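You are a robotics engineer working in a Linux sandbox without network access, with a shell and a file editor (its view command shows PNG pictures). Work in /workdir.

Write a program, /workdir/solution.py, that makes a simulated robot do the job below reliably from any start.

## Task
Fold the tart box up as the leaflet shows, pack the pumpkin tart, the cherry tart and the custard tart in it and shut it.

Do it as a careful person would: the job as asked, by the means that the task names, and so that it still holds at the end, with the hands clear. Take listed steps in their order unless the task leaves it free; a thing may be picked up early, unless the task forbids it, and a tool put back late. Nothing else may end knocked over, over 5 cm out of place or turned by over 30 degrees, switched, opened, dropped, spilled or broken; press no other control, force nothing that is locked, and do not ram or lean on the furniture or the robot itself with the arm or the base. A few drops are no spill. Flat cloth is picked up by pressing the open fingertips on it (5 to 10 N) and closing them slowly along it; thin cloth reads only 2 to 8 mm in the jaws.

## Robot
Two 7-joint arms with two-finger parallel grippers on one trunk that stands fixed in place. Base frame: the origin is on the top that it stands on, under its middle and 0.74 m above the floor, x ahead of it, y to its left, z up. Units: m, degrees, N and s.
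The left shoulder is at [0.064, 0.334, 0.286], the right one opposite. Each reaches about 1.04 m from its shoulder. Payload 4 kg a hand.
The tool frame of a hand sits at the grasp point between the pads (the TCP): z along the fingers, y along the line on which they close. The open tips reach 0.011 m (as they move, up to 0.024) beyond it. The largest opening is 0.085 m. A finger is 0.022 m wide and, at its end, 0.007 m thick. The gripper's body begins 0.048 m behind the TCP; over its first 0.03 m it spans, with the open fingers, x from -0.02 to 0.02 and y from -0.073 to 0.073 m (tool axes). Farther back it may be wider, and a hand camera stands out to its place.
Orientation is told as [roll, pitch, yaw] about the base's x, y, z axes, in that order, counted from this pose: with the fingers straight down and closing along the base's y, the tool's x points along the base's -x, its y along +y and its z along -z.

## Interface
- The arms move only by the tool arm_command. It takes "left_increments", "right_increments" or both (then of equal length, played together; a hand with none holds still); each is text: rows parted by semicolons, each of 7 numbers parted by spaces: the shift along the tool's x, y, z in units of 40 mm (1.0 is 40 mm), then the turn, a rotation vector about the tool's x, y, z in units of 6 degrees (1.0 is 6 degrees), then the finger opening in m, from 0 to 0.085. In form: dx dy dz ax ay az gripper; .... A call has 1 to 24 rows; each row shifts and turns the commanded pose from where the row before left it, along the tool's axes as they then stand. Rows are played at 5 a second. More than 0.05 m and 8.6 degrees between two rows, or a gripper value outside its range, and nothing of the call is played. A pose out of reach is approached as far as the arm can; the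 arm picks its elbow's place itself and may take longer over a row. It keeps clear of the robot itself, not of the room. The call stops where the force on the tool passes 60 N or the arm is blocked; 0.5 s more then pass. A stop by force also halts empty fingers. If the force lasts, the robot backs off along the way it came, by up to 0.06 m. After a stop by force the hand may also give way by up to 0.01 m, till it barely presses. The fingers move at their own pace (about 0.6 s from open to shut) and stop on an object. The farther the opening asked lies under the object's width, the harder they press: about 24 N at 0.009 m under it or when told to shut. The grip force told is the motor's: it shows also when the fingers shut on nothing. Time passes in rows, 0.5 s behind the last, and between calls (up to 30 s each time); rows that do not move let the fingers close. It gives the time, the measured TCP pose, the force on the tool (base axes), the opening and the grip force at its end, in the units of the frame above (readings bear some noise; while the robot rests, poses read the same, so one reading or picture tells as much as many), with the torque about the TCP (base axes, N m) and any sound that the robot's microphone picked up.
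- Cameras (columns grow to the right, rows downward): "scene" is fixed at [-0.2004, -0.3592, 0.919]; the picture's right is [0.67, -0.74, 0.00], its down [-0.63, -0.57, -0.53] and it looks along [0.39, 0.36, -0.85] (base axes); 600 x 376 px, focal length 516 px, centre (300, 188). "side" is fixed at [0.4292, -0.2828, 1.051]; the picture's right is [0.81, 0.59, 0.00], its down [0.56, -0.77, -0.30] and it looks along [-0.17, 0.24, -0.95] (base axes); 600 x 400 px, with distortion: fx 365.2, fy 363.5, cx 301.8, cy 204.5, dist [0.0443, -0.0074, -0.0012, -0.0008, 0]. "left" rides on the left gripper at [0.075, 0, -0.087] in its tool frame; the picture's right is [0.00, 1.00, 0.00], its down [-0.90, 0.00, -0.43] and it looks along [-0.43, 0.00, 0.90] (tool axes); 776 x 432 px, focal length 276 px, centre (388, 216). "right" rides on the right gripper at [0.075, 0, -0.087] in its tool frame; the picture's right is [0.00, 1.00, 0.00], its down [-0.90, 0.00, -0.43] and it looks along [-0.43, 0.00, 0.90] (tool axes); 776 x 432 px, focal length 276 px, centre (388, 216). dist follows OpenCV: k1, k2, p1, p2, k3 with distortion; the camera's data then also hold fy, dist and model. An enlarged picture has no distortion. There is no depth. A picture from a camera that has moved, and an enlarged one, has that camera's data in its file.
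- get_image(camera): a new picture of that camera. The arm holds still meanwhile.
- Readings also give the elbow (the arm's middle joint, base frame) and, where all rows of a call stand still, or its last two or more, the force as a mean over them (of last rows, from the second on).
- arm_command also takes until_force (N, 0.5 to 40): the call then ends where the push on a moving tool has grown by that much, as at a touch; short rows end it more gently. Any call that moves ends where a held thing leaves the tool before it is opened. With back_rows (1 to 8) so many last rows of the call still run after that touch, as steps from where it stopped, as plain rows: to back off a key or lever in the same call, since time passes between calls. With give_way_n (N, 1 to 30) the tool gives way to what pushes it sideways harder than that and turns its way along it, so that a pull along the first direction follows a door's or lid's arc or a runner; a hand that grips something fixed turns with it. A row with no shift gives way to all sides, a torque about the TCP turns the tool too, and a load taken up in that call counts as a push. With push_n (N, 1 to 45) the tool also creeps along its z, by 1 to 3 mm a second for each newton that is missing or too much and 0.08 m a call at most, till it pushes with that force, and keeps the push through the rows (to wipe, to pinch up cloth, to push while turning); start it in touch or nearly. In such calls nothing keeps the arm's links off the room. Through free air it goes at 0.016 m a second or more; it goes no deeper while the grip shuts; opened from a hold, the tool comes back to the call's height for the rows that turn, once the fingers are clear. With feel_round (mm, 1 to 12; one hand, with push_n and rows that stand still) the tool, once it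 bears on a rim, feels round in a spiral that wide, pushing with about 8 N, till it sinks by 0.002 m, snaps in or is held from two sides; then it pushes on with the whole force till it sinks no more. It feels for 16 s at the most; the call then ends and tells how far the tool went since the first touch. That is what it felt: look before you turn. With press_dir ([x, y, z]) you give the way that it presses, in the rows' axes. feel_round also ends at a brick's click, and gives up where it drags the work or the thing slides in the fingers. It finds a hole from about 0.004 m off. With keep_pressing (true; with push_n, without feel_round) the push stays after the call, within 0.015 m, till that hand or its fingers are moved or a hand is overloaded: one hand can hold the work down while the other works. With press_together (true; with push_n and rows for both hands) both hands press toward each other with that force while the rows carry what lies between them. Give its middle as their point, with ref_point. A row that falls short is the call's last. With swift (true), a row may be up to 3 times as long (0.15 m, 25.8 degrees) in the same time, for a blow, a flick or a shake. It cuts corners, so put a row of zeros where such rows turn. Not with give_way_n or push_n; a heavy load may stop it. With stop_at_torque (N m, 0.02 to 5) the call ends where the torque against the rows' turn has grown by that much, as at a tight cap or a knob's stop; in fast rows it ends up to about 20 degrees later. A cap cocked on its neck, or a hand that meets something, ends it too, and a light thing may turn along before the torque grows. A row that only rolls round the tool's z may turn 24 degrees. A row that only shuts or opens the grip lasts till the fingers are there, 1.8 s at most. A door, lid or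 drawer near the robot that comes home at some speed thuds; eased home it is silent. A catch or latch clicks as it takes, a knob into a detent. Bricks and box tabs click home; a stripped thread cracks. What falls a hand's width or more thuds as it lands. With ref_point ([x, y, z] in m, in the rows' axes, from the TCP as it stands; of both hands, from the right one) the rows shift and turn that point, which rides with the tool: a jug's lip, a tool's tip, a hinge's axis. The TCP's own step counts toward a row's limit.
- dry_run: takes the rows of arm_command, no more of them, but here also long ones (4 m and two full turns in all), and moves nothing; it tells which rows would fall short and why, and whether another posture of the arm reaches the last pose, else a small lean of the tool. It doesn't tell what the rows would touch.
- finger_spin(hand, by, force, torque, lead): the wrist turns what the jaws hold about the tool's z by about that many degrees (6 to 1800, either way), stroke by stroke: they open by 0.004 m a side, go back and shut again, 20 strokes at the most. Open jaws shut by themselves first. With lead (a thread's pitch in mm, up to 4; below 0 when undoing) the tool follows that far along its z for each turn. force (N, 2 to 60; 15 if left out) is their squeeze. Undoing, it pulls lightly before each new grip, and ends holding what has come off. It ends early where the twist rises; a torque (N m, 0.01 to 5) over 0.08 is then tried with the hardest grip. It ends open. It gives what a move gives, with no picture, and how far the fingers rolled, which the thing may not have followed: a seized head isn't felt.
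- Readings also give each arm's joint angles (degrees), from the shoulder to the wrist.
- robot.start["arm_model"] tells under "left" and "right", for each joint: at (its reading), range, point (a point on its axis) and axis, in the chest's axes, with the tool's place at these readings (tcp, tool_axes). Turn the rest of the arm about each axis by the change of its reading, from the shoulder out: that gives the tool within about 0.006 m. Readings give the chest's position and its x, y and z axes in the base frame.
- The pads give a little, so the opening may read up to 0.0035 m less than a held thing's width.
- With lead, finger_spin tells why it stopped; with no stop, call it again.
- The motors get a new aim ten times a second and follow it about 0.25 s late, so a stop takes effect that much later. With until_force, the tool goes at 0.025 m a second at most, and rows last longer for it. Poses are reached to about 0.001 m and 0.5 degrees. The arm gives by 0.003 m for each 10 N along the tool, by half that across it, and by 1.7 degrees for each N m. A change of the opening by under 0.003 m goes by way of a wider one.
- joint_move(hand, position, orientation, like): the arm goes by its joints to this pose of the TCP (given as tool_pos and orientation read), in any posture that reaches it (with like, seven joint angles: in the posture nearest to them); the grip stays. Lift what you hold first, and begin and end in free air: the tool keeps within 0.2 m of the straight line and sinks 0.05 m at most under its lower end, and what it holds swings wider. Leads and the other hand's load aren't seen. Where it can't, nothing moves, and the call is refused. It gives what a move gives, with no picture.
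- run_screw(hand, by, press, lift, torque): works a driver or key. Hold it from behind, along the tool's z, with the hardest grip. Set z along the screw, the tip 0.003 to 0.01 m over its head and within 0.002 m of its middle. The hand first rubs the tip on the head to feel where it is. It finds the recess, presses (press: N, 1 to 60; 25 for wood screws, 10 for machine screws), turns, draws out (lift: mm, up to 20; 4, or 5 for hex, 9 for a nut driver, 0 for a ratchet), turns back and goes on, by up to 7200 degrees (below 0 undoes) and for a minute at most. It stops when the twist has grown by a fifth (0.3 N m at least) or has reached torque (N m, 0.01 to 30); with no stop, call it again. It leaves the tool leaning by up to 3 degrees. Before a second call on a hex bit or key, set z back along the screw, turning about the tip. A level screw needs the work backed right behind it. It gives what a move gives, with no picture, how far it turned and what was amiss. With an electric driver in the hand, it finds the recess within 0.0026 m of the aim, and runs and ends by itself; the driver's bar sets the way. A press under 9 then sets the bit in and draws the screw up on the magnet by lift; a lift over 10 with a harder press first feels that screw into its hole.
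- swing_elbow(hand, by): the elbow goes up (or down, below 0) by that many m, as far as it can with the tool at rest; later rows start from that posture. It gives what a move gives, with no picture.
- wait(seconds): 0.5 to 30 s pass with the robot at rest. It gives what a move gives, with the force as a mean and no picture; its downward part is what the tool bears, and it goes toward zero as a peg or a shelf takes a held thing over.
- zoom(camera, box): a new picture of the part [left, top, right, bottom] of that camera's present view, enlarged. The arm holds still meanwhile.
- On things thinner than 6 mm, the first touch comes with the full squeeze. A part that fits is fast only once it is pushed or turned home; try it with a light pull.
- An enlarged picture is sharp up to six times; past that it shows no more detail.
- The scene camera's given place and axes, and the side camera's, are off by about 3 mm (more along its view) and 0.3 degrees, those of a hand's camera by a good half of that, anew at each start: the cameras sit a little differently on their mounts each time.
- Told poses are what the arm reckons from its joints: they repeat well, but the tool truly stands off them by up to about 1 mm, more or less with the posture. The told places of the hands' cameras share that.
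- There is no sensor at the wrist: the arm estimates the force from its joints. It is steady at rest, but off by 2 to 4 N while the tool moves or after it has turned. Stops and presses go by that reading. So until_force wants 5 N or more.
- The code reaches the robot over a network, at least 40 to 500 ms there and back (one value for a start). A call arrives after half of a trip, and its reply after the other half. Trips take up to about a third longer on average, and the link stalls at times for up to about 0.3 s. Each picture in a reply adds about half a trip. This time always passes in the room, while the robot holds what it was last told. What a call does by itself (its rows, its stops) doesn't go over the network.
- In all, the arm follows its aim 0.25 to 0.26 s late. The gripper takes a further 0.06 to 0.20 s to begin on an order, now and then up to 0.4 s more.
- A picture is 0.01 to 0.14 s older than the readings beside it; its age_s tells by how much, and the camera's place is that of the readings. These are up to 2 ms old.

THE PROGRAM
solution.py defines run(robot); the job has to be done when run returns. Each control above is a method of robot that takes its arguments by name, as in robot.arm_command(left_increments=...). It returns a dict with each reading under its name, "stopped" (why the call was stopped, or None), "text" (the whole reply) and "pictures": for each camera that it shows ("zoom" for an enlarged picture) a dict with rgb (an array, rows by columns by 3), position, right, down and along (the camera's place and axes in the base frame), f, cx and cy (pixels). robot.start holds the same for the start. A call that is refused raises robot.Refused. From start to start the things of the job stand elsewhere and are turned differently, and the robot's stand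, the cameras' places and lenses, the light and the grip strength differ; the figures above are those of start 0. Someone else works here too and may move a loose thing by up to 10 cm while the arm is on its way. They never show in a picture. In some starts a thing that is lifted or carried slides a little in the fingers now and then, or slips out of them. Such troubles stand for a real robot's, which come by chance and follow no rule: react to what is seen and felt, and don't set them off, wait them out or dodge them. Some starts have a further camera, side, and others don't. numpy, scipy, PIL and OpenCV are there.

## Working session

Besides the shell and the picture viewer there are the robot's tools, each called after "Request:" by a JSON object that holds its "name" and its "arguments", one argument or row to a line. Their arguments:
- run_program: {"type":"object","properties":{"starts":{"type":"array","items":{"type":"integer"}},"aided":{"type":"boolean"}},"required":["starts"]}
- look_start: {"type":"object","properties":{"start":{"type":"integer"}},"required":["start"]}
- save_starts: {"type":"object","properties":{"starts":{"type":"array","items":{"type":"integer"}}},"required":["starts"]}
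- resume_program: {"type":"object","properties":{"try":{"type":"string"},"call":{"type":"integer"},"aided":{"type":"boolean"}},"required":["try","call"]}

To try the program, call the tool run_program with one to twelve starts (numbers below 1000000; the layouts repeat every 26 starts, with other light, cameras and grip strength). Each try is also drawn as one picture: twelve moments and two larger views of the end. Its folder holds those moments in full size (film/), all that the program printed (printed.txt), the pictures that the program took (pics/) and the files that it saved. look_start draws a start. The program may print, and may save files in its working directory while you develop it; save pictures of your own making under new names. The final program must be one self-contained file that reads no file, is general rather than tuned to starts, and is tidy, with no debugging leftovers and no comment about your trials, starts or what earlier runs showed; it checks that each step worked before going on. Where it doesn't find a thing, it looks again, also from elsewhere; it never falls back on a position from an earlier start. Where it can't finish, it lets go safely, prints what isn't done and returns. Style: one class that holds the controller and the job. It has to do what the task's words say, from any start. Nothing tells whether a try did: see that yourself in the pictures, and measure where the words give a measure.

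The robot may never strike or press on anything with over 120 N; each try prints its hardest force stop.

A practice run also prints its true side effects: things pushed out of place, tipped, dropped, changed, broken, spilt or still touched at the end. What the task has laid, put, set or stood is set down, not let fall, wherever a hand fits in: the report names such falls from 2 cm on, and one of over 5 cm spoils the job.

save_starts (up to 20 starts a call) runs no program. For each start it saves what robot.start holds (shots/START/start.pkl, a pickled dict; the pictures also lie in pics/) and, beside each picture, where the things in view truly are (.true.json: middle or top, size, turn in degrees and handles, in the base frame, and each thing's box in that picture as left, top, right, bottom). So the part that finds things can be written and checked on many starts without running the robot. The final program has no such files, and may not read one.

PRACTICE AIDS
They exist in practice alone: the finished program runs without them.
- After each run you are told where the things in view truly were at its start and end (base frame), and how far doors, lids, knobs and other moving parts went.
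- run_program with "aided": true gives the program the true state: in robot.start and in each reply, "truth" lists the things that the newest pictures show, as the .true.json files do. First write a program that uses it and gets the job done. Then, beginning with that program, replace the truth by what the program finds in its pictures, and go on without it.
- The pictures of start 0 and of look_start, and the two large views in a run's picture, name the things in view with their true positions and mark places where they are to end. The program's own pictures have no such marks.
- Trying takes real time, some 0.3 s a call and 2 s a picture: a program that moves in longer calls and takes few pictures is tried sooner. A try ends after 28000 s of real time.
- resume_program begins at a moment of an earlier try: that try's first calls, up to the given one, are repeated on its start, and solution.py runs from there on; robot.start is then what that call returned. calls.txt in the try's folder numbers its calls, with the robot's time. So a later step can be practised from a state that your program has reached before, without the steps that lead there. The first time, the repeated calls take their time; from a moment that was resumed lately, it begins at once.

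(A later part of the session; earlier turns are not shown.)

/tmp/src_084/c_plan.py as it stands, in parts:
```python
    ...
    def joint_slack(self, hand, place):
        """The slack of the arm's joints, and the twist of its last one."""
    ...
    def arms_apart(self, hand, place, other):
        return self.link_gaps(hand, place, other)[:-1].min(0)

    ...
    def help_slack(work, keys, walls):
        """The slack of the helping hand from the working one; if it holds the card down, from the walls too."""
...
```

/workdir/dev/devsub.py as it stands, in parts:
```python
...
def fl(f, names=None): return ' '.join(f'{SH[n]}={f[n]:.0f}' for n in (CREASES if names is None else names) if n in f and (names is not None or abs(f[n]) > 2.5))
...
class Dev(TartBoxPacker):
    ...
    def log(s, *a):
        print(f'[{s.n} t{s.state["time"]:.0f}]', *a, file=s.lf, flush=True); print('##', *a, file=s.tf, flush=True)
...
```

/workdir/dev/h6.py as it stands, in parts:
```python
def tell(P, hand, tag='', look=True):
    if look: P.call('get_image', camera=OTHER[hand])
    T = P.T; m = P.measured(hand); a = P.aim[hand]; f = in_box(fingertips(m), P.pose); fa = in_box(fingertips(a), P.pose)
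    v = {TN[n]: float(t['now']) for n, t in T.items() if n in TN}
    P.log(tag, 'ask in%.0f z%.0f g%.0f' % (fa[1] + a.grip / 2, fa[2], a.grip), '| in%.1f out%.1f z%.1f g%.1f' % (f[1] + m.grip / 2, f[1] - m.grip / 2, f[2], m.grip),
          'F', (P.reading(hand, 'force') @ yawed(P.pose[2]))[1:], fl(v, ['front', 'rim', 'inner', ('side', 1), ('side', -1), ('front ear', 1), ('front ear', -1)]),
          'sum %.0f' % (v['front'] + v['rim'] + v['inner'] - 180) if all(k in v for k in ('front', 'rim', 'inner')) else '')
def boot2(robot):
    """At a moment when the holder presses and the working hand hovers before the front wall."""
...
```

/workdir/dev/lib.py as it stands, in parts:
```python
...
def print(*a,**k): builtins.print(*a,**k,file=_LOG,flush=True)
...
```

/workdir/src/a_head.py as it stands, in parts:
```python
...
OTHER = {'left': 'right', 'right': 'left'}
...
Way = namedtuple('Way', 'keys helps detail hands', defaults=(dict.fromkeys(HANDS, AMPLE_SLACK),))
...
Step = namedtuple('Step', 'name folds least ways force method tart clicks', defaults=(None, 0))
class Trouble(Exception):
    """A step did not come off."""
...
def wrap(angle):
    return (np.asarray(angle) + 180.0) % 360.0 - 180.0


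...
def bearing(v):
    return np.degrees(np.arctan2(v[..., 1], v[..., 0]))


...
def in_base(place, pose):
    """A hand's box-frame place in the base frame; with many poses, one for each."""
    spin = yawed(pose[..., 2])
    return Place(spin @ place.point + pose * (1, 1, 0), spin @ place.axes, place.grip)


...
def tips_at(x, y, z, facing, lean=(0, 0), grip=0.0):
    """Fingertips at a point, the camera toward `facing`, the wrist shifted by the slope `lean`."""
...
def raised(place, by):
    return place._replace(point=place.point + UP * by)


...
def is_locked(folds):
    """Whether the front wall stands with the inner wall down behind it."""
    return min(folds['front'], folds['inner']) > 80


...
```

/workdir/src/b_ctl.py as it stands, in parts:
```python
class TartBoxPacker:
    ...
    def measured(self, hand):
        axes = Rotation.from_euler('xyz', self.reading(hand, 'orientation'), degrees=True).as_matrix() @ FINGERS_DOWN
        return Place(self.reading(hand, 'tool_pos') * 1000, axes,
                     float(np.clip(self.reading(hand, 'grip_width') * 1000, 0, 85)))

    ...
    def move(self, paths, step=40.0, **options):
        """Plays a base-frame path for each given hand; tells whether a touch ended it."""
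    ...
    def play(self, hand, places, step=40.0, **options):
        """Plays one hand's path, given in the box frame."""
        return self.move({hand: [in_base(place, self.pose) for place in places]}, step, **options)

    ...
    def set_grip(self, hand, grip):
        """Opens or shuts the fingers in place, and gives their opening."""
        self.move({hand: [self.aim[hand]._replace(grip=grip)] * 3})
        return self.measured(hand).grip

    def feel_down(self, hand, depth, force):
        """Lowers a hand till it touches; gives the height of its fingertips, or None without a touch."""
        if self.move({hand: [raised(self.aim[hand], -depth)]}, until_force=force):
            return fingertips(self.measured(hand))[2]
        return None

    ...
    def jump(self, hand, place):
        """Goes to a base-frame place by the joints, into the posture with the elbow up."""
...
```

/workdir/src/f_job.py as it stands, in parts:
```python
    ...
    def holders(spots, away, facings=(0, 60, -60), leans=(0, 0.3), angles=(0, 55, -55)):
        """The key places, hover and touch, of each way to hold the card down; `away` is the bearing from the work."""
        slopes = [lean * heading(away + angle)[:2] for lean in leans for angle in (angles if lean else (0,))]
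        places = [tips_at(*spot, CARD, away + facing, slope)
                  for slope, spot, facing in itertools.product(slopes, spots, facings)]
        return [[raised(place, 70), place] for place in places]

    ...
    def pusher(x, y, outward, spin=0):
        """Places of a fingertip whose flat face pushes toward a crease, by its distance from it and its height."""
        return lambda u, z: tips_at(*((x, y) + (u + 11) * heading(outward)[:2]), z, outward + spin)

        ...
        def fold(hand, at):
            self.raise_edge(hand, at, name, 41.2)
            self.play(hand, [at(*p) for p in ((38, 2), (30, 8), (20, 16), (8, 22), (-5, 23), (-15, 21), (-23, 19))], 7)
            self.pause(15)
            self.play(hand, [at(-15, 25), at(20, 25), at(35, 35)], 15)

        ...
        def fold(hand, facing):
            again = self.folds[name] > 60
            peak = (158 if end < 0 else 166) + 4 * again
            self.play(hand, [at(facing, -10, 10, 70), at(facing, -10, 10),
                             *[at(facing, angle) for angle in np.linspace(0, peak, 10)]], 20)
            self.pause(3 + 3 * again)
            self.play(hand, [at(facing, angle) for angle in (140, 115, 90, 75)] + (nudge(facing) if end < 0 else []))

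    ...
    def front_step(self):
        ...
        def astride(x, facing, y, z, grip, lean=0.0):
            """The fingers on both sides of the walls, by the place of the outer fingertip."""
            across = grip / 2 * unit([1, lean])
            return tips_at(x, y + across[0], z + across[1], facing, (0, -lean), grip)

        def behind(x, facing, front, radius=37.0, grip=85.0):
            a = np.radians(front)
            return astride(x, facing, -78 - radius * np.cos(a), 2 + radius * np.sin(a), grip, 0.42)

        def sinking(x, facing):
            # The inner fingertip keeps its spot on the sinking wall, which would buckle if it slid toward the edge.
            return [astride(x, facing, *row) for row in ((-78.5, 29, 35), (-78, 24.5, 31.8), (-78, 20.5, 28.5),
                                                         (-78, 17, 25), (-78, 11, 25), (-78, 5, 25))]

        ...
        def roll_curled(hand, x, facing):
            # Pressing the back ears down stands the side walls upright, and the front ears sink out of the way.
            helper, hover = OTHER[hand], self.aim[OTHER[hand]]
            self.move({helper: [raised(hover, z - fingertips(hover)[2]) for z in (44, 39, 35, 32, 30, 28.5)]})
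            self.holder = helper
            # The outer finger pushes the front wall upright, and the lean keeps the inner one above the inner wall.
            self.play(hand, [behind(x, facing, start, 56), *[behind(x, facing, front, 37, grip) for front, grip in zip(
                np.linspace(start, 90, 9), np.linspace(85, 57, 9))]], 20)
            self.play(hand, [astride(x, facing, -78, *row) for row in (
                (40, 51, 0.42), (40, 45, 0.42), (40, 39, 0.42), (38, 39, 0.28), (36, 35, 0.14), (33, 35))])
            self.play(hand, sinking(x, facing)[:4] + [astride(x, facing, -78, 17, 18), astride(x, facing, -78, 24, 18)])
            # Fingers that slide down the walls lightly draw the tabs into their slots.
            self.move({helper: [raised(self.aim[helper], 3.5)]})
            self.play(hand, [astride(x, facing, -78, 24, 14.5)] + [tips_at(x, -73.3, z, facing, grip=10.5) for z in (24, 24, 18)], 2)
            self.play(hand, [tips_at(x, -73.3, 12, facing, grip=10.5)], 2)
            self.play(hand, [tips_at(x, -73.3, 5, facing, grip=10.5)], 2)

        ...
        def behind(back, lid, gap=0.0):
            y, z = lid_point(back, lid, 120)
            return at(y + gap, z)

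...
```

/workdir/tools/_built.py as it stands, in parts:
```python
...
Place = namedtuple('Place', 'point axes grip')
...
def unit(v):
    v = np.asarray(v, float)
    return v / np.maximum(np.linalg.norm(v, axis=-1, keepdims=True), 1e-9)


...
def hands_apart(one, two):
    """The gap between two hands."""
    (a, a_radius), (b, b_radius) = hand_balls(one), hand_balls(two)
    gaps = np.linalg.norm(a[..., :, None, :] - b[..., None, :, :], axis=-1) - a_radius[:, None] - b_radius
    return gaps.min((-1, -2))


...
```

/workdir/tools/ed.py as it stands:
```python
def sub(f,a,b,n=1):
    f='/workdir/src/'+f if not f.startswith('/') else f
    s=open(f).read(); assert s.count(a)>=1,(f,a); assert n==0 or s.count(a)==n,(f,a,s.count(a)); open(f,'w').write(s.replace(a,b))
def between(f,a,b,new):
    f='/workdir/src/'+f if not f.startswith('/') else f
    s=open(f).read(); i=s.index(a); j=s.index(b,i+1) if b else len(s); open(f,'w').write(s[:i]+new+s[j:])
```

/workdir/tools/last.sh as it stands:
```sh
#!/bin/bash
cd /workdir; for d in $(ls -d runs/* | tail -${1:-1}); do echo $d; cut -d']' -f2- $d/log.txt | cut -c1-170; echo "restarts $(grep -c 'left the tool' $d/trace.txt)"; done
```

Request:
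{"name": "resume_program", "arguments": {
  "try": "071_start164",
  "call": 242,
  "aided": true
}}

```text
start 164: the program ran to its end; ended at 442 s after 30 calls; force stops 0; side effects: tart box front is still touched; tart box inner is still touched; tart box right back ear is still touched; tart box left back ear is still touched; picture: runs/089_start164/film.png
truly, at the start (base frame, m): tart box middle [0.186, -0.139, 0.002], turned 154.0 degrees; pumpkin tart middle [0.188, 0.093, 0.019], turned -3.0 degrees; tart box inside top [0.185, -0.14, 0.003], turned 154.0 degrees; cherry tart middle [0.193, 0.179, 0.019], turned -3.0 degrees; custard tart middle [0.197, 0.265, 0.019], turned -3.0 degrees; tart box left front ear middle [0.323, -0.095, 0.002], turned to -0.0 degrees (shut 90.0, open 0.0); tart box inner wall middle [0.248, -0.009, 0.002], turned to 0.0 degrees (shut 90.0, open 0.0); tart box wall top middle [0.238, -0.03, 0.002], turned to -0.0 degrees (shut 90.0, open 0.0); tart box front wall middle [0.228, -0.051, 0.002], turned to -0.0 degrees (shut 90.0, open 0.0); tart box leaflet middle [0.552, -0.243, 0.133], turned -80.0 degrees; tart board middle [0.193, 0.179, 0.005], turned -3.0 degrees; tart box left side middle [0.28, -0.184, 0.002], turned to 0.0 degrees (shut 90.0, open 0.0); tart box right front ear middle [0.134, -0.004, 0.002], turned to -0.0 degrees (shut 90.0, open 0.0); tart box left back ear middle [0.238, -0.271, 0.002], turned to 0.0 degrees (shut 90.0, open 0.0); tart box right side middle [0.091, -0.093, 0.002], turned to 0.0 degrees (shut 90.0, open 0.0); tart box back wall middle [0.143, -0.227, 0.002], turned to -0.0 degrees (shut 90.0, open 0.0)
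truly, at the end (base frame, m): tart box middle [0.273, -0.153, 0.009], turned 175.0 degrees; pumpkin tart middle [0.188, 0.093, 0.019], turned -3.0 degrees; tart box inside top [0.272, -0.155, 0.011], turned 175.0 degrees; cherry tart middle [0.193, 0.179, 0.019], turned -3.0 degrees; custard tart middle [0.197, 0.265, 0.019], turned -3.0 degrees; tart box wall top middle [0.279, -0.084, 0.061], turned to 28.9 degrees (shut 90.0, open 0.0); tart box inner wall middle [0.279, -0.09, 0.044], turned to 132.7 degrees (shut 90.0, open 0.0); tart box back wall middle [0.263, -0.249, 0.002], turned to 6.0 degrees (shut 90.0, open 0.0); tart box front wall middle [0.28, -0.079, 0.038], turned to 90.7 degrees (shut 90.0, open 0.0); tart box right back ear middle [0.206, -0.221, 0.021], turned to 92.0 degrees (shut 90.0, open 0.0); tart box left front ear middle [0.337, -0.088, 0.037], turned to 90.1 degrees (shut 90.0, open 0.0); tart box left back ear middle [0.325, -0.232, 0.021], turned to 92.7 degrees (shut 90.0, open 0.0); tart box right front ear middle [0.222, -0.077, 0.036], turned to 90.1 degrees (shut 90.0, open 0.0); tart box right side middle [0.19, -0.147, 0.03], turned to 92.2 degrees (shut 90.0, open 0.0); tart box left side middle [0.355, -0.163, 0.03], turned to 91.8 degrees (shut 90.0, open 0.0); tart box lid middle [0.255, -0.341, 0.002], turned to -0.0 degrees (shut 90.0, open 0.0)
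truly, parts that move: tart box left front ear turns from 90 (shut) to 0 (open) degrees: -0 at the start, -0 to 90.1 on the way, 90.1 at the end; tart box inner wall turns from 90 (shut) to 0 (open) degrees: 0 at the start, 0 to 132.7 on the way, 132.7 at the end; tart box wall top turns from 90 (shut) to 0 (open) degrees: -0 at the start, -0 to 71.3 on the way, 28.9 at the end; tart box front wall turns from 90 (shut) to 0 (open) degrees: -0 at the start, -0 to 90.7 on the way, 90.7 at the end; tart box left side turns from 90 (shut) to 0 (open) degrees: 0 at the start, 0 to 92.2 on the way, 91.8 at the end; tart box right front ear turns from 90 (shut) to 0 (open) degrees: -0 at the start, -0 to 90.1 on the way, 90.1 at the end; tart box left back ear turns from 90 (shut) to 0 (open) degrees: 0 at the start, 0 to 95.6 on the way, 92.7 at the end; tart box right side turns from 90 (shut) to 0 (open) degrees: 0 at the start, 0 to 92.3 on the way, 92.2 at the end
```

```bash
cd /workdir; tools/last.sh 1
```

```text
runs/089_start164
 left (np.float64(-10.0), 180) s+=81 s-=82 fe+=87 fe-=88 be+=92 be-=93 front=47 rim=44 inner=59
  ask in-23 z50 g57 | in-24.1 out-81.3 z50.0 g57.2 F [-3.7 -0.2] front=87 rim=44 inner=59 s+=92 s-=92 fe+=90 fe-=90 sum 10
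  ask in-43 z33 g35 | in-42.4 out-78.0 z34.2 g35.6 F [-1.8  1.4] front=89 rim=50 inner=64 s+=92 s-=92 fe+=90 fe-=90 sum 23
  ask in-60 z24 g18 | in-58.5 out-78.9 z23.7 g20.4 F [0.7 0.3] front=87 rim=62 inner=87 s+=92 s-=92 fe+=90 fe-=90 sum 56
  ask in-68 z18 g10 | in-67.0 out-76.6 z21.0 g9.6 F [0.7 5.5] front=90 rim=71 inner=108 s+=92 s-=91 fe+=90 fe-=90 sum 89
  ask in-68 z12 g10 | in-67.0 out-77.8 z12.1 g10.8 F [-0.3 -0.8] front=90 rim=71 inner=107 s+=92 s-=90 fe+=90 fe-=90 sum 88
  ask in-68 z5 g10 | in-66.0 out-77.2 z5.6 g11.2 F [2.  2.3] front=90 rim=71 inner=107 s+=92 s-=90 fe+=90 fe-=90 sum 87
  ask in-72 z5 g0 | in-67.7 out-76.9 z4.0 g9.2 F [1.4 0.8] front=90 rim=70 inner=110 s+=92 s-=90 fe+=90 fe-=90 sum 90
  ask in-73 z54 g0 | in-67.6 out-76.0 z53.7 g8.4 F [ 2.1 -0.4] front=91 rim=29 inner=133 s+=92 s-=92 fe+=90 fe-=90 sum 72
 TROUBLE the front wall sprang open
restarts 1
```

```bash
cd /workdir/tools; cat > e1.py <<'E'
from ed import *
sub('f_job.py', "self.move({helper: [raised(self.aim[helper], 3.5)]})", "self.move({helper: [raised(self.aim[helper], 15)]}, 8)")
sub('f_job.py', "astride(x, facing, -78, 17, 18), astride(x, facing, -78, 24, 18)])", "astride(x, facing, -78, 17, 18), astride(x, facing, -78, 24, 14.5)])")
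sub('f_job.py', "[astride(x, facing, -78, 24, 14.5)] + [tips_at", "[tips_at")
E
python e1.py; cd ..; tools/build.sh dev 0 3 dev/h6.py
```

```text
1947 solution.py
```

Request:
{"name": "resume_program", "arguments": {
  "try": "071_start164",
  "call": 242,
  "aided": true
}}

```text
start 164: the program ran to its end; ended at 442 s after 30 calls; force stops 0; side effects: tart box front is still touched; tart box inner is still touched; tart box right back ear is still touched; tart box left back ear is still touched; picture: runs/090_start164/film.png
truly, at the start (base frame, m): tart box middle [0.186, -0.139, 0.002], turned 154.0 degrees; pumpkin tart middle [0.188, 0.093, 0.019], turned -3.0 degrees; tart box inside top [0.185, -0.14, 0.003], turned 154.0 degrees; cherry tart middle [0.193, 0.179, 0.019], turned -3.0 degrees; custard tart middle [0.197, 0.265, 0.019], turned -3.0 degrees; tart box left front ear middle [0.323, -0.095, 0.002], turned to -0.0 degrees (shut 90.0, open 0.0); tart box inner wall middle [0.248, -0.009, 0.002], turned to 0.0 degrees (shut 90.0, open 0.0); tart box wall top middle [0.238, -0.03, 0.002], turned to -0.0 degrees (shut 90.0, open 0.0); tart box front wall middle [0.228, -0.051, 0.002], turned to -0.0 degrees (shut 90.0, open 0.0); tart box leaflet middle [0.552, -0.243, 0.133], turned -80.0 degrees; tart board middle [0.193, 0.179, 0.005], turned -3.0 degrees; tart box left side middle [0.28, -0.184, 0.002], turned to 0.0 degrees (shut 90.0, open 0.0); tart box right front ear middle [0.134, -0.004, 0.002], turned to -0.0 degrees (shut 90.0, open 0.0); tart box left back ear middle [0.238, -0.271, 0.002], turned to 0.0 degrees (shut 90.0, open 0.0); tart box right side middle [0.091, -0.093, 0.002], turned to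 0.0 degrees (shut 90.0, open 0.0); tart box back wall middle [0.143, -0.227, 0.002], turned to -0.0 degrees (shut 90.0, open 0.0)
truly, at the end (base frame, m): tart box middle [0.274, -0.148, 0.017], turned 174.0 degrees; pumpkin tart middle [0.188, 0.093, 0.019], turned -3.0 degrees; tart box inside top [0.274, -0.15, 0.019], turned 174.0 degrees; cherry tart middle [0.193, 0.179, 0.019], turned -3.0 degrees; custard tart middle [0.197, 0.265, 0.019], turned -3.0 degrees; tart box wall top middle [0.281, -0.084, 0.074], turned to 55.3 degrees (shut 90.0, open 0.0); tart box inner wall middle [0.28, -0.086, 0.055], turned to 117.1 degrees (shut 90.0, open 0.0); tart box front wall middle [0.281, -0.077, 0.053], turned to 89.9 degrees (shut 90.0, open 0.0); tart box back wall middle [0.264, -0.243, 0.002], turned to 10.2 degrees (shut 90.0, open 0.0); tart box left front ear middle [0.339, -0.086, 0.051], turned to 89.6 degrees (shut 90.0, open 0.0); tart box right back ear middle [0.206, -0.22, 0.022], turned to 82.1 degrees (shut 90.0, open 0.0); tart box left back ear middle [0.326, -0.231, 0.022], turned to 84.5 degrees (shut 90.0, open 0.0); tart box right front ear middle [0.223, -0.074, 0.051], turned to 89.6 degrees (shut 90.0, open 0.0); tart box right side middle [0.191, -0.143, 0.038], turned to 91.1 degrees (shut 90.0, open 0.0); tart box left side middle [0.357, -0.16, 0.038], turned to 91.7 degrees (shut 90.0, open 0.0); tart box lid middle [0.255, -0.335, 0.002], turned to 1.1 degrees (shut 90.0, open 0.0)
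truly, parts that move: tart box left front ear turns from 90 (shut) to 0 (open) degrees: -0 at the start, -0 to 90 on the way, 89.6 at the end; tart box inner wall turns from 90 (shut) to 0 (open) degrees: 0 at the start, 0 to 117.2 on the way, 117.1 at the end; tart box wall top turns from 90 (shut) to 0 (open) degrees: -0 at the start, -0 to 70.9 on the way, 55.3 at the end; tart box front wall turns from 90 (shut) to 0 (open) degrees: -0 at the start, -0 to 90.6 on the way, 89.9 at the end; tart box left side turns from 90 (shut) to 0 (open) degrees: 0 at the start, 0 to 92.2 on the way, 91.7 at the end; tart box right front ear turns from 90 (shut) to 0 (open) degrees: -0 at the start, -0 to 90 on the way, 89.6 at the end; tart box left back ear turns from 90 (shut) to 0 (open) degrees: 0 at the start, 0 to 93.9 on the way, 84.5 at the end; tart box right side turns from 90 (shut) to 0 (open) degrees: 0 at the start, 0 to 92.3 on the way, 91.1 at the end
```

```bash
cd /workdir; tools/last.sh 1
```

```text
runs/090_start164
 left (np.float64(-10.0), 180) s+=81 s-=82 fe+=87 fe-=88 be+=92 be-=93 front=47 rim=44 inner=59
  ask in-24 z50 g57 | in-24.3 out-81.5 z49.8 g57.2 F [-4.1 -0.2] front=87 rim=44 inner=59 s+=92 s-=92 fe+=90 fe-=90 sum 10
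  ask in-43 z33 g35 | in-42.2 out-77.8 z34.7 g35.6 F [-1.8  1.4] front=90 rim=49 inner=63 s+=92 s-=92 fe+=90 fe-=90 sum 23
  ask in-64 z24 g14 | in-63.8 out-77.8 z23.2 g14.0 F [ 1.8 -1.4] front=90 rim=65 inner=103 s+=92 s-=92 fe+=90 fe-=90 sum 78
  ask in-68 z18 g10 | in-68.5 out-78.9 z18.6 g10.4 F [-0.5  2.1] front=90 rim=71 inner=107 s+=92 s-=92 fe+=90 fe-=90 sum 87
  ask in-68 z12 g10 | in-68.1 out-78.9 z15.9 g10.8 F [-2.1  7.8] front=90 rim=71 inner=106 s+=92 s-=92 fe+=90 fe-=90 sum 87
  ask in-68 z5 g10 | in-67.8 out-78.6 z10.3 g10.8 F [-3.  9.] front=90 rim=71 inner=106 s+=92 s-=92 fe+=90 fe-=90 sum 87
  ask in-72 z5 g0 | in-68.0 out-77.2 z4.8 g9.2 F [-1.3  0.4] front=90 rim=70 inner=110 s+=92 s-=92 fe+=90 fe-=90 sum 90
  ask in-73 z54 g0 | in-69.4 out-81.0 z52.7 g11.6 F [-1.3 -3. ] front=90 rim=55 inner=117 s+=91 s-=92 fe+=90 fe-=90 sum 82
 TROUBLE the front wall sprang open
restarts 1
```

```bash
cd /workdir; ls runs | tail -2; sed -n '/def roll_curled/,/def wing_step/p' src/f_job.py
```

```text
089_start164
090_start164
        def roll_curled(hand, x, facing):
            # Pressing the back ears down stands the side walls upright, and the front ears sink out of the way.
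            helper, hover = OTHER[hand], self.aim[OTHER[hand]]
            self.move({helper: [raised(hover, z - fingertips(hover)[2]) for z in (44, 39, 35, 32, 30, 28.5)]})
            self.holder = helper
            # The outer finger pushes the front wall upright, and the lean keeps the inner one above the inner wall.
            self.play(hand, [behind(x, facing, start, 56), *[behind(x, facing, front, 37, grip) for front, grip in zip(
                np.linspace(start, 90, 9), np.linspace(85, 57, 9))]], 20)
            self.play(hand, [astride(x, facing, -78, *row) for row in (
                (40, 51, 0.42), (40, 45, 0.42), (40, 39, 0.42), (38, 39, 0.28), (36, 35, 0.14), (33, 35))])
            self.play(hand, sinking(x, facing)[:4] + [astride(x, facing, -78, 17, 18), astride(x, facing, -78, 24, 14.5)])
            # Fingers that slide down the walls lightly draw the tabs into their slots.
            self.move({helper: [raised(self.aim[helper], 15)]}, 8)
            self.play(hand, [tips_at(x, -73.3, z, facing, grip=10.5) for z in (24, 24, 18)], 2)
            self.play(hand, [tips_at(x, -73.3, 12, facing, grip=10.5)], 2)
            self.play(hand, [tips_at(x, -73.3, 5, facing, grip=10.5)], 2)

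        def fold(hand, detail):
            x, facing = detail
            if standing:
                self.play(hand, [astride(x, facing, -88, 5, 30)], 15)
            else:
                (roll_curled if curled else roll_flat)(hand, x, facing)
            self.play(hand, [astride(x, facing, -79, 5, 20)]
                      + [tips_at(x, y, 5, facing, grip=15)._replace(grip=0) for y in (-72, -74, -74, -72)])
            if self.measured(hand).grip > 12:
                raise Trouble('the inner wall did not go down')
            self.set_grip(hand, 30)
            self.play(hand, [tips_at(x, -72, 58, facing, grip=30), *[tips_at(x, -73, 54, facing)] * 4])
            if self.measured(hand).grip > 1.5:
                raise Trouble('the front wall sprang open')
            self.feel_down(hand, 19, 25 + 10 * standing)

        standing, curled = is_locked(self.folds), self.folds['rim'] + self.folds['inner'] > 75
        start, ways = np.clip(self.folds['front'] - 15, 8, 35), []
        for s, facing in itertools.product((1, -1), (0, 180)):
            x, at = -10 * s, self.pusher(-10 * s, 0, -90)
            if standing:
                keys, helps = [astride(x, facing, -88, 75, 30)], ()
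            elif curled:
                keys = [raised(behind(x, facing, start, 56), 65), behind(x, facing, start, 56),
                        behind(x, facing, 90, 37, 57)]
                helps = [[tips_at(0, 71, z, way, grip=85) for z in (72, 31)] for way in (90, -90)]
            else:
                keys, helps = [at(171, 70), at(171, 0), at(49, 46)], self.holders([(25 * s, 50)], 90, leans=(0.2, 0.35))
            keys += [astride(x, facing, -78, 36, 40), astride(x, facing, -78, 10, 12)]
            ways.append(Way(keys, helps, (x, facing)))
        return Step('the front wall', {'front': 89.0, 'rim': 82.0, 'inner': 97.0}, {'front': 83, 'inner': 80}, ways,
                    0 if curled else 45, fold, clicks=2)

    def wing_step(self, s):
```

```bash
cd /workdir/tools; cat > e1.py <<'E'
from ed import *
between('f_job.py', "            self.play(hand, sinking(x, facing)[:4] +", "        def fold(hand, detail):", '''            self.play(hand, sinking(x, facing)[:3] + [astride(x, facing, -78, 20, 23)])
            self.move({helper: [hover]}, 15)
            # Fingers that slide down the walls lightly draw the tabs into their slots.
            self.play(hand, [astride(x, facing, -78, 20, 16)] + [tips_at(x, -73.3, z, facing, grip=10.5) for z in (20, 20, 15)], 2)
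            self.play(hand, [tips_at(x, -73.3, 10, facing, grip=10.5)], 2)
            self.play(hand, [tips_at(x, -73.3, 4, facing, grip=10.5)], 2)

''')
E
python e1.py; cd ..; tools/build.sh dev 0 3 dev/h6.py
```

```text
1947 solution.py
```

Request:
{"name": "resume_program", "arguments": {
  "try": "071_start164",
  "call": 242,
  "aided": true
}}

```text
start 164: the program ran to its end; ended at 444 s after 31 calls; force stops 0; side effects: tart box front is still touched; tart box inner is still touched; tart box right back ear is still touched; tart box left back ear is still touched; picture: runs/091_start164/film.png
truly, at the start (base frame, m): tart box middle [0.186, -0.139, 0.002], turned 154.0 degrees; pumpkin tart middle [0.188, 0.093, 0.019], turned -3.0 degrees; tart box inside top [0.185, -0.14, 0.003], turned 154.0 degrees; cherry tart middle [0.193, 0.179, 0.019], turned -3.0 degrees; custard tart middle [0.197, 0.265, 0.019], turned -3.0 degrees; tart box left front ear middle [0.323, -0.095, 0.002], turned to -0.0 degrees (shut 90.0, open 0.0); tart box inner wall middle [0.248, -0.009, 0.002], turned to 0.0 degrees (shut 90.0, open 0.0); tart box wall top middle [0.238, -0.03, 0.002], turned to -0.0 degrees (shut 90.0, open 0.0); tart box front wall middle [0.228, -0.051, 0.002], turned to -0.0 degrees (shut 90.0, open 0.0); tart box leaflet middle [0.552, -0.243, 0.133], turned -80.0 degrees; tart board middle [0.193, 0.179, 0.005], turned -3.0 degrees; tart box left side middle [0.28, -0.184, 0.002], turned to 0.0 degrees (shut 90.0, open 0.0); tart box right front ear middle [0.134, -0.004, 0.002], turned to -0.0 degrees (shut 90.0, open 0.0); tart box left back ear middle [0.238, -0.271, 0.002], turned to 0.0 degrees (shut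 90.0, open 0.0); tart box right side middle [0.091, -0.093, 0.002], turned to 0.0 degrees (shut 90.0, open 0.0); tart box back wall middle [0.143, -0.227, 0.002], turned to -0.0 degrees (shut 90.0, open 0.0)
truly, at the end (base frame, m): tart box middle [0.276, -0.152, 0.038], turned 175.0 degrees; pumpkin tart middle [0.188, 0.093, 0.019], turned -3.0 degrees; tart box inside top [0.275, -0.153, 0.04], turned 175.0 degrees; cherry tart middle [0.193, 0.179, 0.019], turned -3.0 degrees; custard tart middle [0.197, 0.265, 0.019], turned -3.0 degrees; tart box inner wall middle [0.281, -0.085, 0.07], turned to 112.9 degrees (shut 90.0, open 0.0); tart box front wall middle [0.282, -0.078, 0.068], turned to 90.0 degrees (shut 90.0, open 0.0); tart box wall top middle [0.281, -0.084, 0.089], turned to 66.7 degrees (shut 90.0, open 0.0); tart box left front ear middle [0.34, -0.087, 0.069], turned to 89.6 degrees (shut 90.0, open 0.0); tart box back wall middle [0.267, -0.248, 0.026], turned to -0.1 degrees (shut 90.0, open 0.0); tart box right back ear middle [0.207, -0.221, 0.049], turned to 89.5 degrees (shut 90.0, open 0.0); tart box right front ear middle [0.223, -0.076, 0.068], turned to 89.6 degrees (shut 90.0, open 0.0); tart box left back ear middle [0.329, -0.232, 0.051], turned to 91.1 degrees (shut 90.0, open 0.0); tart box left side middle [0.359, -0.162, 0.06], turned to 87.8 degrees (shut 90.0, open 0.0); tart box right side middle [0.191, -0.146, 0.057], turned to 87.8 degrees (shut 90.0, open 0.0); tart box lid middle [0.258, -0.339, 0.015], turned to 0.3 degrees (shut 90.0, open 0.0)
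truly, parts that move: tart box left front ear turns from 90 (shut) to 0 (open) degrees: -0 at the start, -0 to 89.8 on the way, 89.6 at the end; tart box inner wall turns from 90 (shut) to 0 (open) degrees: 0 at the start, 0 to 112.9 on the way, 112.9 at the end; tart box wall top turns from 90 (shut) to 0 (open) degrees: -0 at the start, -0 to 71.1 on the way, 66.7 at the end; tart box front wall turns from 90 (shut) to 0 (open) degrees: -0 at the start, -0 to 90 on the way, 90 at the end; tart box left side turns from 90 (shut) to 0 (open) degrees: 0 at the start, 0 to 92.2 on the way, 87.8 at the end; tart box right front ear turns from 90 (shut) to 0 (open) degrees: -0 at the start, -0 to 89.8 on the way, 89.6 at the end; tart box left back ear turns from 90 (shut) to 0 (open) degrees: 0 at the start, 0 to 93.8 on the way, 91.1 at the end; tart box right side turns from 90 (shut) to 0 (open) degrees: 0 at the start, 0 to 92.3 on the way, 87.8 at the end
```

```bash
cd /workdir; tools/last.sh 1
```

```text
runs/091_start164
 left (np.float64(-10.0), 180) s+=81 s-=82 fe+=87 fe-=88 be+=92 be-=93 front=47 rim=44 inner=59
  ask in-23 z50 g57 | in-23.6 out-80.8 z50.2 g57.2 F [-3.6  0.9] front=88 rim=44 inner=59 s+=92 s-=92 fe+=90 fe-=90 sum 11
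  ask in-43 z33 g35 | in-42.4 out-78.0 z34.5 g35.6 F [-2.2  2.9] front=89 rim=50 inner=64 s+=92 s-=92 fe+=90 fe-=90 sum 23
  ask in-54 z20 g23 | in-54.1 out-76.9 z21.6 g22.8 F [-2.   2.3] front=89 rim=62 inner=86 s+=92 s-=91 fe+=90 fe-=90 sum 57
  ask in-68 z15 g10 | in-67.3 out-78.5 z17.2 g11.2 F [-0.3  5.5] front=90 rim=71 inner=105 s+=88 s-=88 fe+=90 fe-=90 sum 85
  ask in-68 z10 g10 | in-66.8 out-78.4 z13.2 g11.6 F [-1.6  7. ] front=90 rim=71 inner=105 s+=88 s-=88 fe+=90 fe-=90 sum 85
  ask in-68 z4 g10 | in-66.2 out-77.8 z8.2 g11.6 F [-1.2  9.1] front=90 rim=71 inner=105 s+=88 s-=88 fe+=90 fe-=90 sum 85
  ask in-72 z5 g0 | in-67.5 out-76.7 z4.2 g9.2 F [-0.6 -0.8] front=90 rim=70 inner=110 s+=88 s-=88 fe+=90 fe-=90 sum 90
  ask in-73 z54 g0 | in-69.4 out-81.4 z51.1 g12.0 F [-1.4 -7.2] front=90 rim=66 inner=113 s+=88 s-=88 fe+=90 fe-=90 sum 89
 TROUBLE the front wall sprang open
restarts 2
```

```bash
cd /workdir/tools; cat > e1.py <<'E'
from ed import *
between('f_job.py', "        def roll_curled(hand, x, facing):", "    def wing_step", '''        def roll_curled(hand, x, facing, keys):
            # Pressing the back ears down stands the side walls upright, and the front ears sink out of the way.
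            helper, (over_ears, on_ears, over_rim, on_rim) = OTHER[hand], keys
            self.play(helper, [raised(on_ears, up) for up in (15, 10, 6, 3, 1, 0)])
            self.holder = helper
            # The outer finger pushes the front wall upright, and the lean keeps the inner one above the inner wall.
            self.play(hand, [behind(x, facing, start, 56), *[behind(x, facing, front, 37, grip) for front, grip in zip(
                np.linspace(start, 90, 9), np.linspace(85, 57, 9))]], 20)
            self.play(hand, [astride(x, facing, -78, *row) for row in (
                (40, 51, 0.42), (40, 45, 0.42), (40, 39, 0.42), (38, 39, 0.28), (36, 35, 0.14), (33, 35))])
            self.play(hand, sinking(x, facing) + [astride(x, facing, -79, 5, 20)])
            self.play(helper, [over_ears], 15)
            pinch(hand, x, facing)
            # Creases that have gone slack no longer push the tabs down, so the other hand does as the pinch opens.
            self.play(helper, [over_ears._replace(grip=0), over_rim], 20)
            self.play(helper, [raised(on_rim, 12), on_rim], 4)
            self.set_grip(hand, 20)
            self.play(helper, [over_rim], 15)

        def pinch(hand, x, facing):
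            self.play(hand, [astride(x, facing, -79, 5, 20)]
                      + [tips_at(x, y, 5, facing, grip=15)._replace(grip=0) for y in (-72, -74, -74, -72)])
            if self.measured(hand).grip > 12:
                raise Trouble('the inner wall did not go down')

        def fold(hand, detail):
            x, facing = detail[:2]
            if standing:
                self.play(hand, [astride(x, facing, -88, 5, 30)], 15)
            else:
                (roll_curled if curled else roll_flat)(hand, *detail)
            pinch(hand, x, facing)
            self.set_grip(hand, 30)
            self.play(hand, [tips_at(x, -72, 58, facing, grip=30), *[tips_at(x, -73, 54, facing)] * 4])
            if self.measured(hand).grip > 1.5:
                raise Trouble('the front wall sprang open')
            self.feel_down(hand, 19, 25 + 10 * standing)

        standing, curled = is_locked(self.folds), self.folds['rim'] + self.folds['inner'] > 75
        start, ways = np.clip(self.folds['front'] - 15, 8, 35), []
        for s, facing in itertools.product((1, -1), (0, 180)):
            x, at = -10 * s, self.pusher(-10 * s, 0, -90)
            last = [astride(x, facing, -78, 36, 40), astride(x, facing, -78, 10, 12)]
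            if standing:
                ways.append(Way([astride(x, facing, -88, 75, 30), *last], (), (x, facing)))
            elif curled:
                keys = [raised(behind(x, facing, start, 56), 65), behind(x, facing, start, 56),
                        behind(x, facing, 90, 37, 57), *last]
                for way, spin in itertools.product((90, -90), (0, 45, -45)):
                    ears = [tips_at(0, 71, z, way, grip=85) for z in (72, 28.5)]
                    rim = [tips_at(70 * s, -71, z, way + spin, (0.3 * s, 0)) for z in (75, 38)]
                    ways.append(Way(keys, [ears + rim], (x, facing, ears + rim)))
            else:
                ways.append(Way([at(171, 70), at(171, 0), at(49, 46), *last],
                                self.holders([(25 * s, 50)], 90, leans=(0.2, 0.35)), (x, facing)))
        return Step('the front wall', {'front': 89.0, 'rim': 82.0, 'inner': 97.0}, {'front': 83, 'inner': 80}, ways,
                    0 if curled else 45, fold, clicks=2)

''')
E
python e1.py; cd ..; sed -n '/^def tips_at/,/^def fingertips/p;/^def hand_blocks/,/^def best_of/p' src/a_head.py
cat > dev/h5.py <<'E'
def run(robot):
    P, hand, detail = boot2(robot); P.log(hand, detail, fl(P.folds)); x, facing = detail; other = OTHER[hand]
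    P.room_slack = lambda place: 99.0; play = P.play
    def played(h, places, *a, **k):
        r = play(h, places, *a, **k); tell(P, hand, h[0]); return r
    try:
        step = P.front_step(); ways = [w for w in step.ways if w.detail[:2] == (x, facing)]
        def slack(w): return (round(min(float(P.joint_slack(other, in_base(k, P.pose))[0]) for k in w.helps[0])), round(float(P.help_slack(w.keys, w.helps[0], None))),
                              round(min(float(P.arms_apart(hand, in_base(w.keys[-1], P.pose), in_base(k, P.pose))) for k in w.helps[0])))
        P.log([slack(w) for w in ways])
        ways = [w for w in ways if abs(wrap(bearing(P.aim[other].axes[:, 0]) - bearing(in_base(w.helps[0][0], P.pose).axes[:, 0]))) < 90]
        way = max(ways, key=lambda w: sum(min(v, 3) for v in slack(w))); P.log(slack(way))
        P.move({other: [raised(P.aim[other], 75)]})
        P.play(other, [way.helps[0][0]], 20); P.play(hand, [way.keys[0]], 20); P.play = played
        step.method(hand, way.detail); tell(P, hand, 'end'); P.log('clicks', P.clicks)
    except Trouble as e: P.log('TROUBLE', e)
E
sed '/^OFF = /,$d' dev/h2.py > dev/h6.py; cat dev/h5.py >> dev/h6.py; tools/build.sh dev 0 3 dev/h6.py
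```

```text
def tips_at(x, y, z, facing, lean=(0, 0), grip=0.0):
    """Fingertips at a point, the camera toward `facing`, the wrist shifted by the slope `lean`."""
    down = unit([-lean[0], -lean[1], -1])
    ahead = heading(facing)
    ahead = unit(ahead - down * (ahead @ down))
    axes = np.column_stack([ahead, np.cross(down, ahead), down])
    return Place(np.array([x, y, z], float) - down * tip_length(grip), axes, grip)


def fingertips(place):
def hand_blocks(grip):
    """The gripper as blocks (low corner, high corner) in its tool frame; the last ones are its cameras."""
    half, tip = grip / 2, tip_length(grip)
    finger = [((-11.5, half, tip - 38), (11.5, half + 8, tip)),
              ((-13, half, tip - 50), (13, half + 14, tip - 8)),
              ((-19, half * 0.75, tip - 56), (19, half + 22, tip - 38)),
              ((-20, 0, -90), (20, 58 + half / 3, -53)),
              ((-19, half * 0.55, -60), (19, 36 + half * 0.9, tip - 52))]
    twin = [((x0, -y1, z0), (x1, -y0, z1)) for (x0, y0, z0), (x1, y1, z1) in finger]
    return np.array(finger + twin + [((-58, -44, -170), (38, 44, -84)), ((30, -18, -120), (100, 18, -84)),
                                     ((28, -49, -164), (80, 49, -120))], float)


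def hand_balls(place):
    """The gripper and the wrist as balls: their middles for each of the places, and their radii."""
    half, tip = place.grip / 2, tip_length(place.grip)
    pairs = [(0, half + 2, tip - 12, 13), (0, half + 4, tip - 34, 19), (0, half * 0.6 + 20, -42, 24),
             (0, half / 3 + 40, -66, 26), (54, 26, -150, 29)]
    balls = np.array([(x, s * y, z, radius) for x, y, z, radius in pairs for s in (1, -1)] + [
        (-36, 0, -100, 25), (50, 0, -101, 22), (79, 0, -101, 23), (0, 0, -100, 43),
        *[(0, 0, z, 46) for z in np.linspace(-150, -WRIST, 4)]])
    return place.point[..., None, :] + balls[:, :3] @ place.axes.swapaxes(-1, -2), balls[:, 3]


def hands_apart(one, two):
    """The gap between two hands."""
    (a, a_radius), (b, b_radius) = hand_balls(one), hand_balls(two)
    gaps = np.linalg.norm(a[..., :, None, :] - b[..., None, :, :], axis=-1) - a_radius[:, None] - b_radius
    return gaps.min((-1, -2))


def best_of(fits):
1959 solution.py
```

Request:
{"name": "resume_program", "arguments": {
  "try": "071_start164",
  "call": 242,
  "aided": true
}}

```text
start 164: the program ran to its end; ended at 440 s after 26 calls; force stops 1, the hardest at 60 N; side effects: tart box front is still touched; tart box inner is still touched; picture: runs/092_start164/film.png
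truly, at the start (base frame, m): tart box middle [0.186, -0.139, 0.002], turned 154.0 degrees; pumpkin tart middle [0.188, 0.093, 0.019], turned -3.0 degrees; tart box inside top [0.185, -0.14, 0.003], turned 154.0 degrees; cherry tart middle [0.193, 0.179, 0.019], turned -3.0 degrees; custard tart middle [0.197, 0.265, 0.019], turned -3.0 degrees; tart box left front ear middle [0.323, -0.095, 0.002], turned to -0.0 degrees (shut 90.0, open 0.0); tart box inner wall middle [0.248, -0.009, 0.002], turned to 0.0 degrees (shut 90.0, open 0.0); tart box wall top middle [0.238, -0.03, 0.002], turned to -0.0 degrees (shut 90.0, open 0.0); tart box front wall middle [0.228, -0.051, 0.002], turned to -0.0 degrees (shut 90.0, open 0.0); tart box leaflet middle [0.552, -0.243, 0.133], turned -80.0 degrees; tart board middle [0.193, 0.179, 0.005], turned -3.0 degrees; tart box left side middle [0.28, -0.184, 0.002], turned to 0.0 degrees (shut 90.0, open 0.0); tart box right front ear middle [0.134, -0.004, 0.002], turned to -0.0 degrees (shut 90.0, open 0.0); tart box left back ear middle [0.238, -0.271, 0.002], turned to 0.0 degrees (shut 90.0, open 0.0); tart box right side middle [0.091, -0.093, 0.002], turned to 0.0 degrees (shut 90.0, open 0.0); tart box back wall middle [0.143, -0.227, 0.002], turned to -0.0 degrees (shut 90.0, open 0.0)
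truly, at the end (base frame, m): tart box middle [0.255, -0.124, 0.005], turned 171.0 degrees; pumpkin tart middle [0.188, 0.093, 0.019], turned -3.0 degrees; tart box inside top [0.255, -0.125, 0.007], turned 171.0 degrees; cherry tart middle [0.193, 0.179, 0.019], turned -3.0 degrees; custard tart middle [0.197, 0.265, 0.019], turned -3.0 degrees; tart box inner wall middle [0.266, -0.053, 0.025], turned to 108.0 degrees (shut 90.0, open 0.0); tart box front wall middle [0.267, -0.047, 0.023], turned to 89.9 degrees (shut 90.0, open 0.0); tart box wall top middle [0.267, -0.05, 0.044], turned to 72.3 degrees (shut 90.0, open 0.0); tart box left front ear middle [0.325, -0.06, 0.023], turned to 89.5 degrees (shut 90.0, open 0.0); tart box right side middle [0.171, -0.109, 0.026], turned to 88.1 degrees (shut 90.0, open 0.0); tart box right front ear middle [0.208, -0.041, 0.024], turned to 89.5 degrees (shut 90.0, open 0.0); tart box left side middle [0.339, -0.136, 0.025], turned to 88.1 degrees (shut 90.0, open 0.0); tart box right back ear middle [0.183, -0.185, 0.029], turned to 91.4 degrees (shut 90.0, open 0.0); tart box back wall middle [0.239, -0.22, 0.009], turned to -1.6 degrees (shut 90.0, open 0.0); tart box left back ear middle [0.304, -0.204, 0.029], turned to 92.8 degrees (shut 90.0, open 0.0); tart box right lid wing middle [0.131, -0.298, 0.01], turned to 0.1 degrees (shut 90.0, open 0.0)
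truly, parts that move: tart box left front ear turns from 90 (shut) to 0 (open) degrees: -0 at the start, -0 to 89.7 on the way, 89.5 at the end; tart box inner wall turns from 90 (shut) to 0 (open) degrees: 0 at the start, 0 to 109.5 on the way, 108 at the end; tart box wall top turns from 90 (shut) to 0 (open) degrees: -0 at the start, -0 to 72.3 on the way, 72.3 at the end; tart box front wall turns from 90 (shut) to 0 (open) degrees: -0 at the start, -0 to 90.1 on the way, 89.9 at the end; tart box left side turns from 90 (shut) to 0 (open) degrees: 0 at the start, 0 to 92.2 on the way, 88.1 at the end; tart box right front ear turns from 90 (shut) to 0 (open) degrees: -0 at the start, -0 to 89.7 on the way, 89.5 at the end; tart box left back ear turns from 90 (shut) to 0 (open) degrees: 0 at the start, 0 to 93.2 on the way, 92.8 at the end; tart box right side turns from 90 (shut) to 0 (open) degrees: 0 at the start, 0 to 92.3 on the way, 88.1 at the end
```

```bash
cd /workdir; tools/last.sh 1; tail -3 $(ls -d runs/* | tail -1)/trace.txt | cut -c1-260
```

```text
runs/092_start164
 left (np.float64(-10.0), 180) s+=81 s-=82 fe+=87 fe-=88 be+=92 be-=93 front=47 rim=44 inner=59
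 [(-15, -32, 38), (-15, -11, 38), (-15, -11, 38), (-15, -54, 38), (-15, -54, 38), (-15, -54, 38)]
 (-15, -11, 38)
 r ask in-44 z113 g85 | in-43.7 out-128.5 z112.9 g84.8 F [-0.4 -0.7] front=47 rim=44 inner=59 s+=92 s-=92 fe+=88 fe-=88 sum -29
 l ask in-24 z50 g57 | in-23.9 out-81.1 z50.2 g57.2 F [-3.3  0.2] front=87 rim=44 inner=59 s+=92 s-=92 fe+=90 fe-=90 sum 11
 l ask in-43 z33 g35 | in-42.2 out-77.8 z34.0 g35.6 F [-1.4  3.4] front=90 rim=50 inner=64 s+=92 s-=92 fe+=90 fe-=90 sum 24
 l ask in-59 z5 g20 | in-58.3 out-79.1 z4.7 g20.8 F [1.1 0.1] front=90 rim=67 inner=96 s+=92 s-=92 fe+=90 fe-=90 sum 73
 r ask in-59 z5 g20 | in-59.0 out-79.4 z4.9 g20.4 F [-0.3  0.9] front=88 rim=68 inner=96 s+=88 s-=88 fe+=89 fe-=89 sum 72
 l ask in-72 z5 g0 | in-67.2 out-76.4 z4.4 g9.2 F [-1.2  1.3] front=90 rim=71 inner=110 s+=88 s-=88 fe+=90 fe-=90 sum 90
 r ask in-72 z5 g0 | in-95.5 out-104.7 z5.1 g9.2 F [-34.3   6.5] front=90 rim=71 inner=109 s+=88 s-=88 fe+=90 fe-=90 sum 90
 TROUBLE stopped in row 8 (right hand): the force on the tool passed its limit at 60 N (the readings are from after the stop) (hand on the other arm); the commanded pose 
restarts 0
## r ask in-72 z5 g0 | in-95.5 out-104.7 z5.1 g9.2 F [-34.3   6.5] front=90 rim=71 inner=109 s+=88 s-=88 fe+=90 fe-=90 sum 90
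26 t440 played<roll_curled r [ 74.  -59.5  54.8] F[0.2 7.2 1.7] g0.0 el51 q28 stopped in row 8 (right hand): the force on the tool passed its limit at 60 N (the readings are from after the stop) (hand on the other arm); the commanded pose is now the measured o
## TROUBLE stopped in row 8 (right hand): the force on the tool passed its limit at 60 N (the readings are from after the stop) (hand on the other arm); the commanded pose is now the measured one
```

```bash
cd /workdir; cat src/[a-y]_*.py > tools/_built.py; cat > /tmp/t.py <<'E'
import sys; sys.path.insert(0,'/workdir/tools')
from _built import *
def astride(x, facing, y, z, grip, lean=0.0):
    across = grip / 2 * unit([1, lean]); return tips_at(x, y + across[0], z + across[1], facing, (0, -lean), grip)
def behind(x, facing, front, radius=37.0, grip=85.0):
    a = np.radians(front); return astride(x, facing, -78 - radius * np.cos(a), 2 + radius * np.sin(a), grip, 0.42)
for x in (-10,-30):
  W=[raised(behind(x,180,32,56),65),behind(x,180,32,56),behind(x,180,90,37,57),astride(x,180,-78,36,40),astride(x,180,-78,10,12)]
  print(x,'ears',[[round(float(hands_apart(w,tips_at(0,71,z,90,grip=85)))) for w in W] for z in (72,28.5)])
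  for lean in (0.2,0.3,0.45):
    for f in (90,45,0):
      R=[tips_at(70,-71,z,f,(lean,0)) for z in (75,38)]
      a=tips_at(0,71,72,90); rot=Rotation.from_matrix(a.axes.T@R[0].axes).as_rotvec()
      path=[Place(a.point+t*(R[0].point-a.point),a.axes@Rotation.from_rotvec(t*rot).as_matrix(),0) for t in np.linspace(0,1,12)]
      print(x,lean,f,[[round(float(hands_apart(w,r))) for w in W] for r in R],'path',round(min(float(hands_apart(W[-1],p)) for p in path)))
E
python /tmp/t.py
```

```text
-10 ears [[50, 59, 32, 24, 36], [48, 51, 25, -1, 25]]
-10 0.2 90 [[9, 15, -14, -22, -12], [21, 7, -7, -15, -28]] path -20
-10 0.2 45 [[6, 24, 10, -13, -3], [24, 7, -6, -6, -6]] path -11
-10 0.2 0 [[18, 15, 11, 0, 1], [22, 18, -7, -13, -4]] path -14
-10 0.3 90 [[18, 19, -7, -14, -4], [29, 16, -3, -10, -19]] path -14
-10 0.3 45 [[16, 33, 18, -5, 3], [32, 16, 6, 1, 0]] path -5
-10 0.3 0 [[25, 22, 18, 12, 13], [33, 26, 3, -2, 6]] path -6
-10 0.45 90 [[31, 26, 3, -2, 5], [41, 24, 6, 0, -6]] path -7
-10 0.45 45 [[31, 43, 24, 6, 11], [46, 30, 23, 11, 10]] path 3
-10 0.45 0 [[36, 33, 27, 26, 21], [48, 37, 18, 14, 20]] path 3
-30 ears [[55, 63, 36, 29, 40], [52, 55, 30, 6, 30]]
-30 0.2 90 [[29, 24, 1, -5, 5], [40, 23, 6, 0, -8]] path -3
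-30 0.2 45 [[23, 38, 26, 6, 16], [37, 23, 14, 11, 10]] path 6
-30 0.2 0 [[30, 34, 24, 19, 20], [41, 31, 10, 5, 12]] path 2
-30 0.3 90 [[38, 30, 9, 4, 14], [48, 28, 12, 7, 1]] path 2
-30 0.3 45 [[34, 47, 33, 14, 22], [47, 34, 26, 18, 18]] path 12
-30 0.3 0 [[38, 42, 34, 31, 32], [50, 39, 21, 17, 23]] path 9
-30 0.45 90 [[45, 39, 21, 17, 25], [60, 37, 23, 19, 14]] path 9
-30 0.45 45 [[50, 57, 41, 25, 31], [62, 49, 43, 29, 28]] path 19
-30 0.45 0 [[52, 51, 46, 45, 39], [62, 52, 37, 34, 38]] path 17
```

```bash
cd /workdir/tools; cat > e1.py <<'E'
from ed import *
between('f_job.py', "            x, at = -10 * s, self.pusher(-10 * s, 0, -90)", "            else:\n                ways.append(Way([at(171, 70)", '''            x = -s * (25 if curled else 10)
            at, last = self.pusher(x, 0, -90), [astride(x, facing, -78, 36, 40), astride(x, facing, -78, 10, 12)]
            if standing:
                ways.append(Way([astride(x, facing, -88, 75, 30), *last], (), (x, facing)))
            elif curled:
                keys = [*[tips_at(0, 71, z, 90, grip=85) for z in (72, 28.5)],
                        *[tips_at(70 * s, -71, z, 90 - 45 * s, (0.4 * s, 0)) for z in (75, 38)]]
                ways.append(Way([raised(behind(x, facing, start, 56), 65), behind(x, facing, start, 56),
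                                 behind(x, facing, 90, 37, 57), *last], [keys], (x, facing, keys)))
''')
E
python e1.py; cd ..
cat > dev/h5.py <<'E'
def run(robot):
    P, hand, detail = boot2(robot); P.log(hand, detail, fl(P.folds)); other = OTHER[hand]
    P.room_slack = lambda place: 99.0; play = P.play
    def played(h, places, *a, **k):
        r = play(h, places, *a, **k); tell(P, hand, h[0]); return r
    try:
        step = P.front_step(); ways = step.ways
        def slack(w): return (round(min(float(P.joint_slack(other, in_base(k, P.pose))[0]) for k in w.helps[0])), round(min(float(P.joint_slack(hand, in_base(k, P.pose))[0]) for k in w.keys)),
                              round(float(P.help_slack(w.keys, w.helps[0], None))),
                              round(min(float(P.arms_apart(hand, in_base(w.keys[-1], P.pose), in_base(k, P.pose))) for k in w.helps[0])))
        P.log([slack(w) for w in ways])
        way = max(ways, key=lambda w: min(slack(w))); P.log(slack(way), way.detail[:2])
        P.move({other: [raised(P.aim[other], 75)]}); P.play(other, [way.helps[0][0]], 20)
        if way.detail[1] != detail[1]:
            P.move({hand: [raised(P.aim[hand], 70)]}); P.jump(hand, raised(in_base(way.keys[0], P.pose), 70))
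        P.play(hand, [way.keys[0]], 20); P.play = played
        step.method(hand, way.detail); tell(P, hand, 'end'); P.log('clicks', P.clicks)
    except (Trouble, robot.Refused) as e: P.log('TROUBLE', e)
E
sed '/^OFF = /,$d' dev/h2.py > dev/h6.py; cat dev/h5.py >> dev/h6.py; tools/build.sh dev 0 3 dev/h6.py
```

```text
1959 solution.py
```

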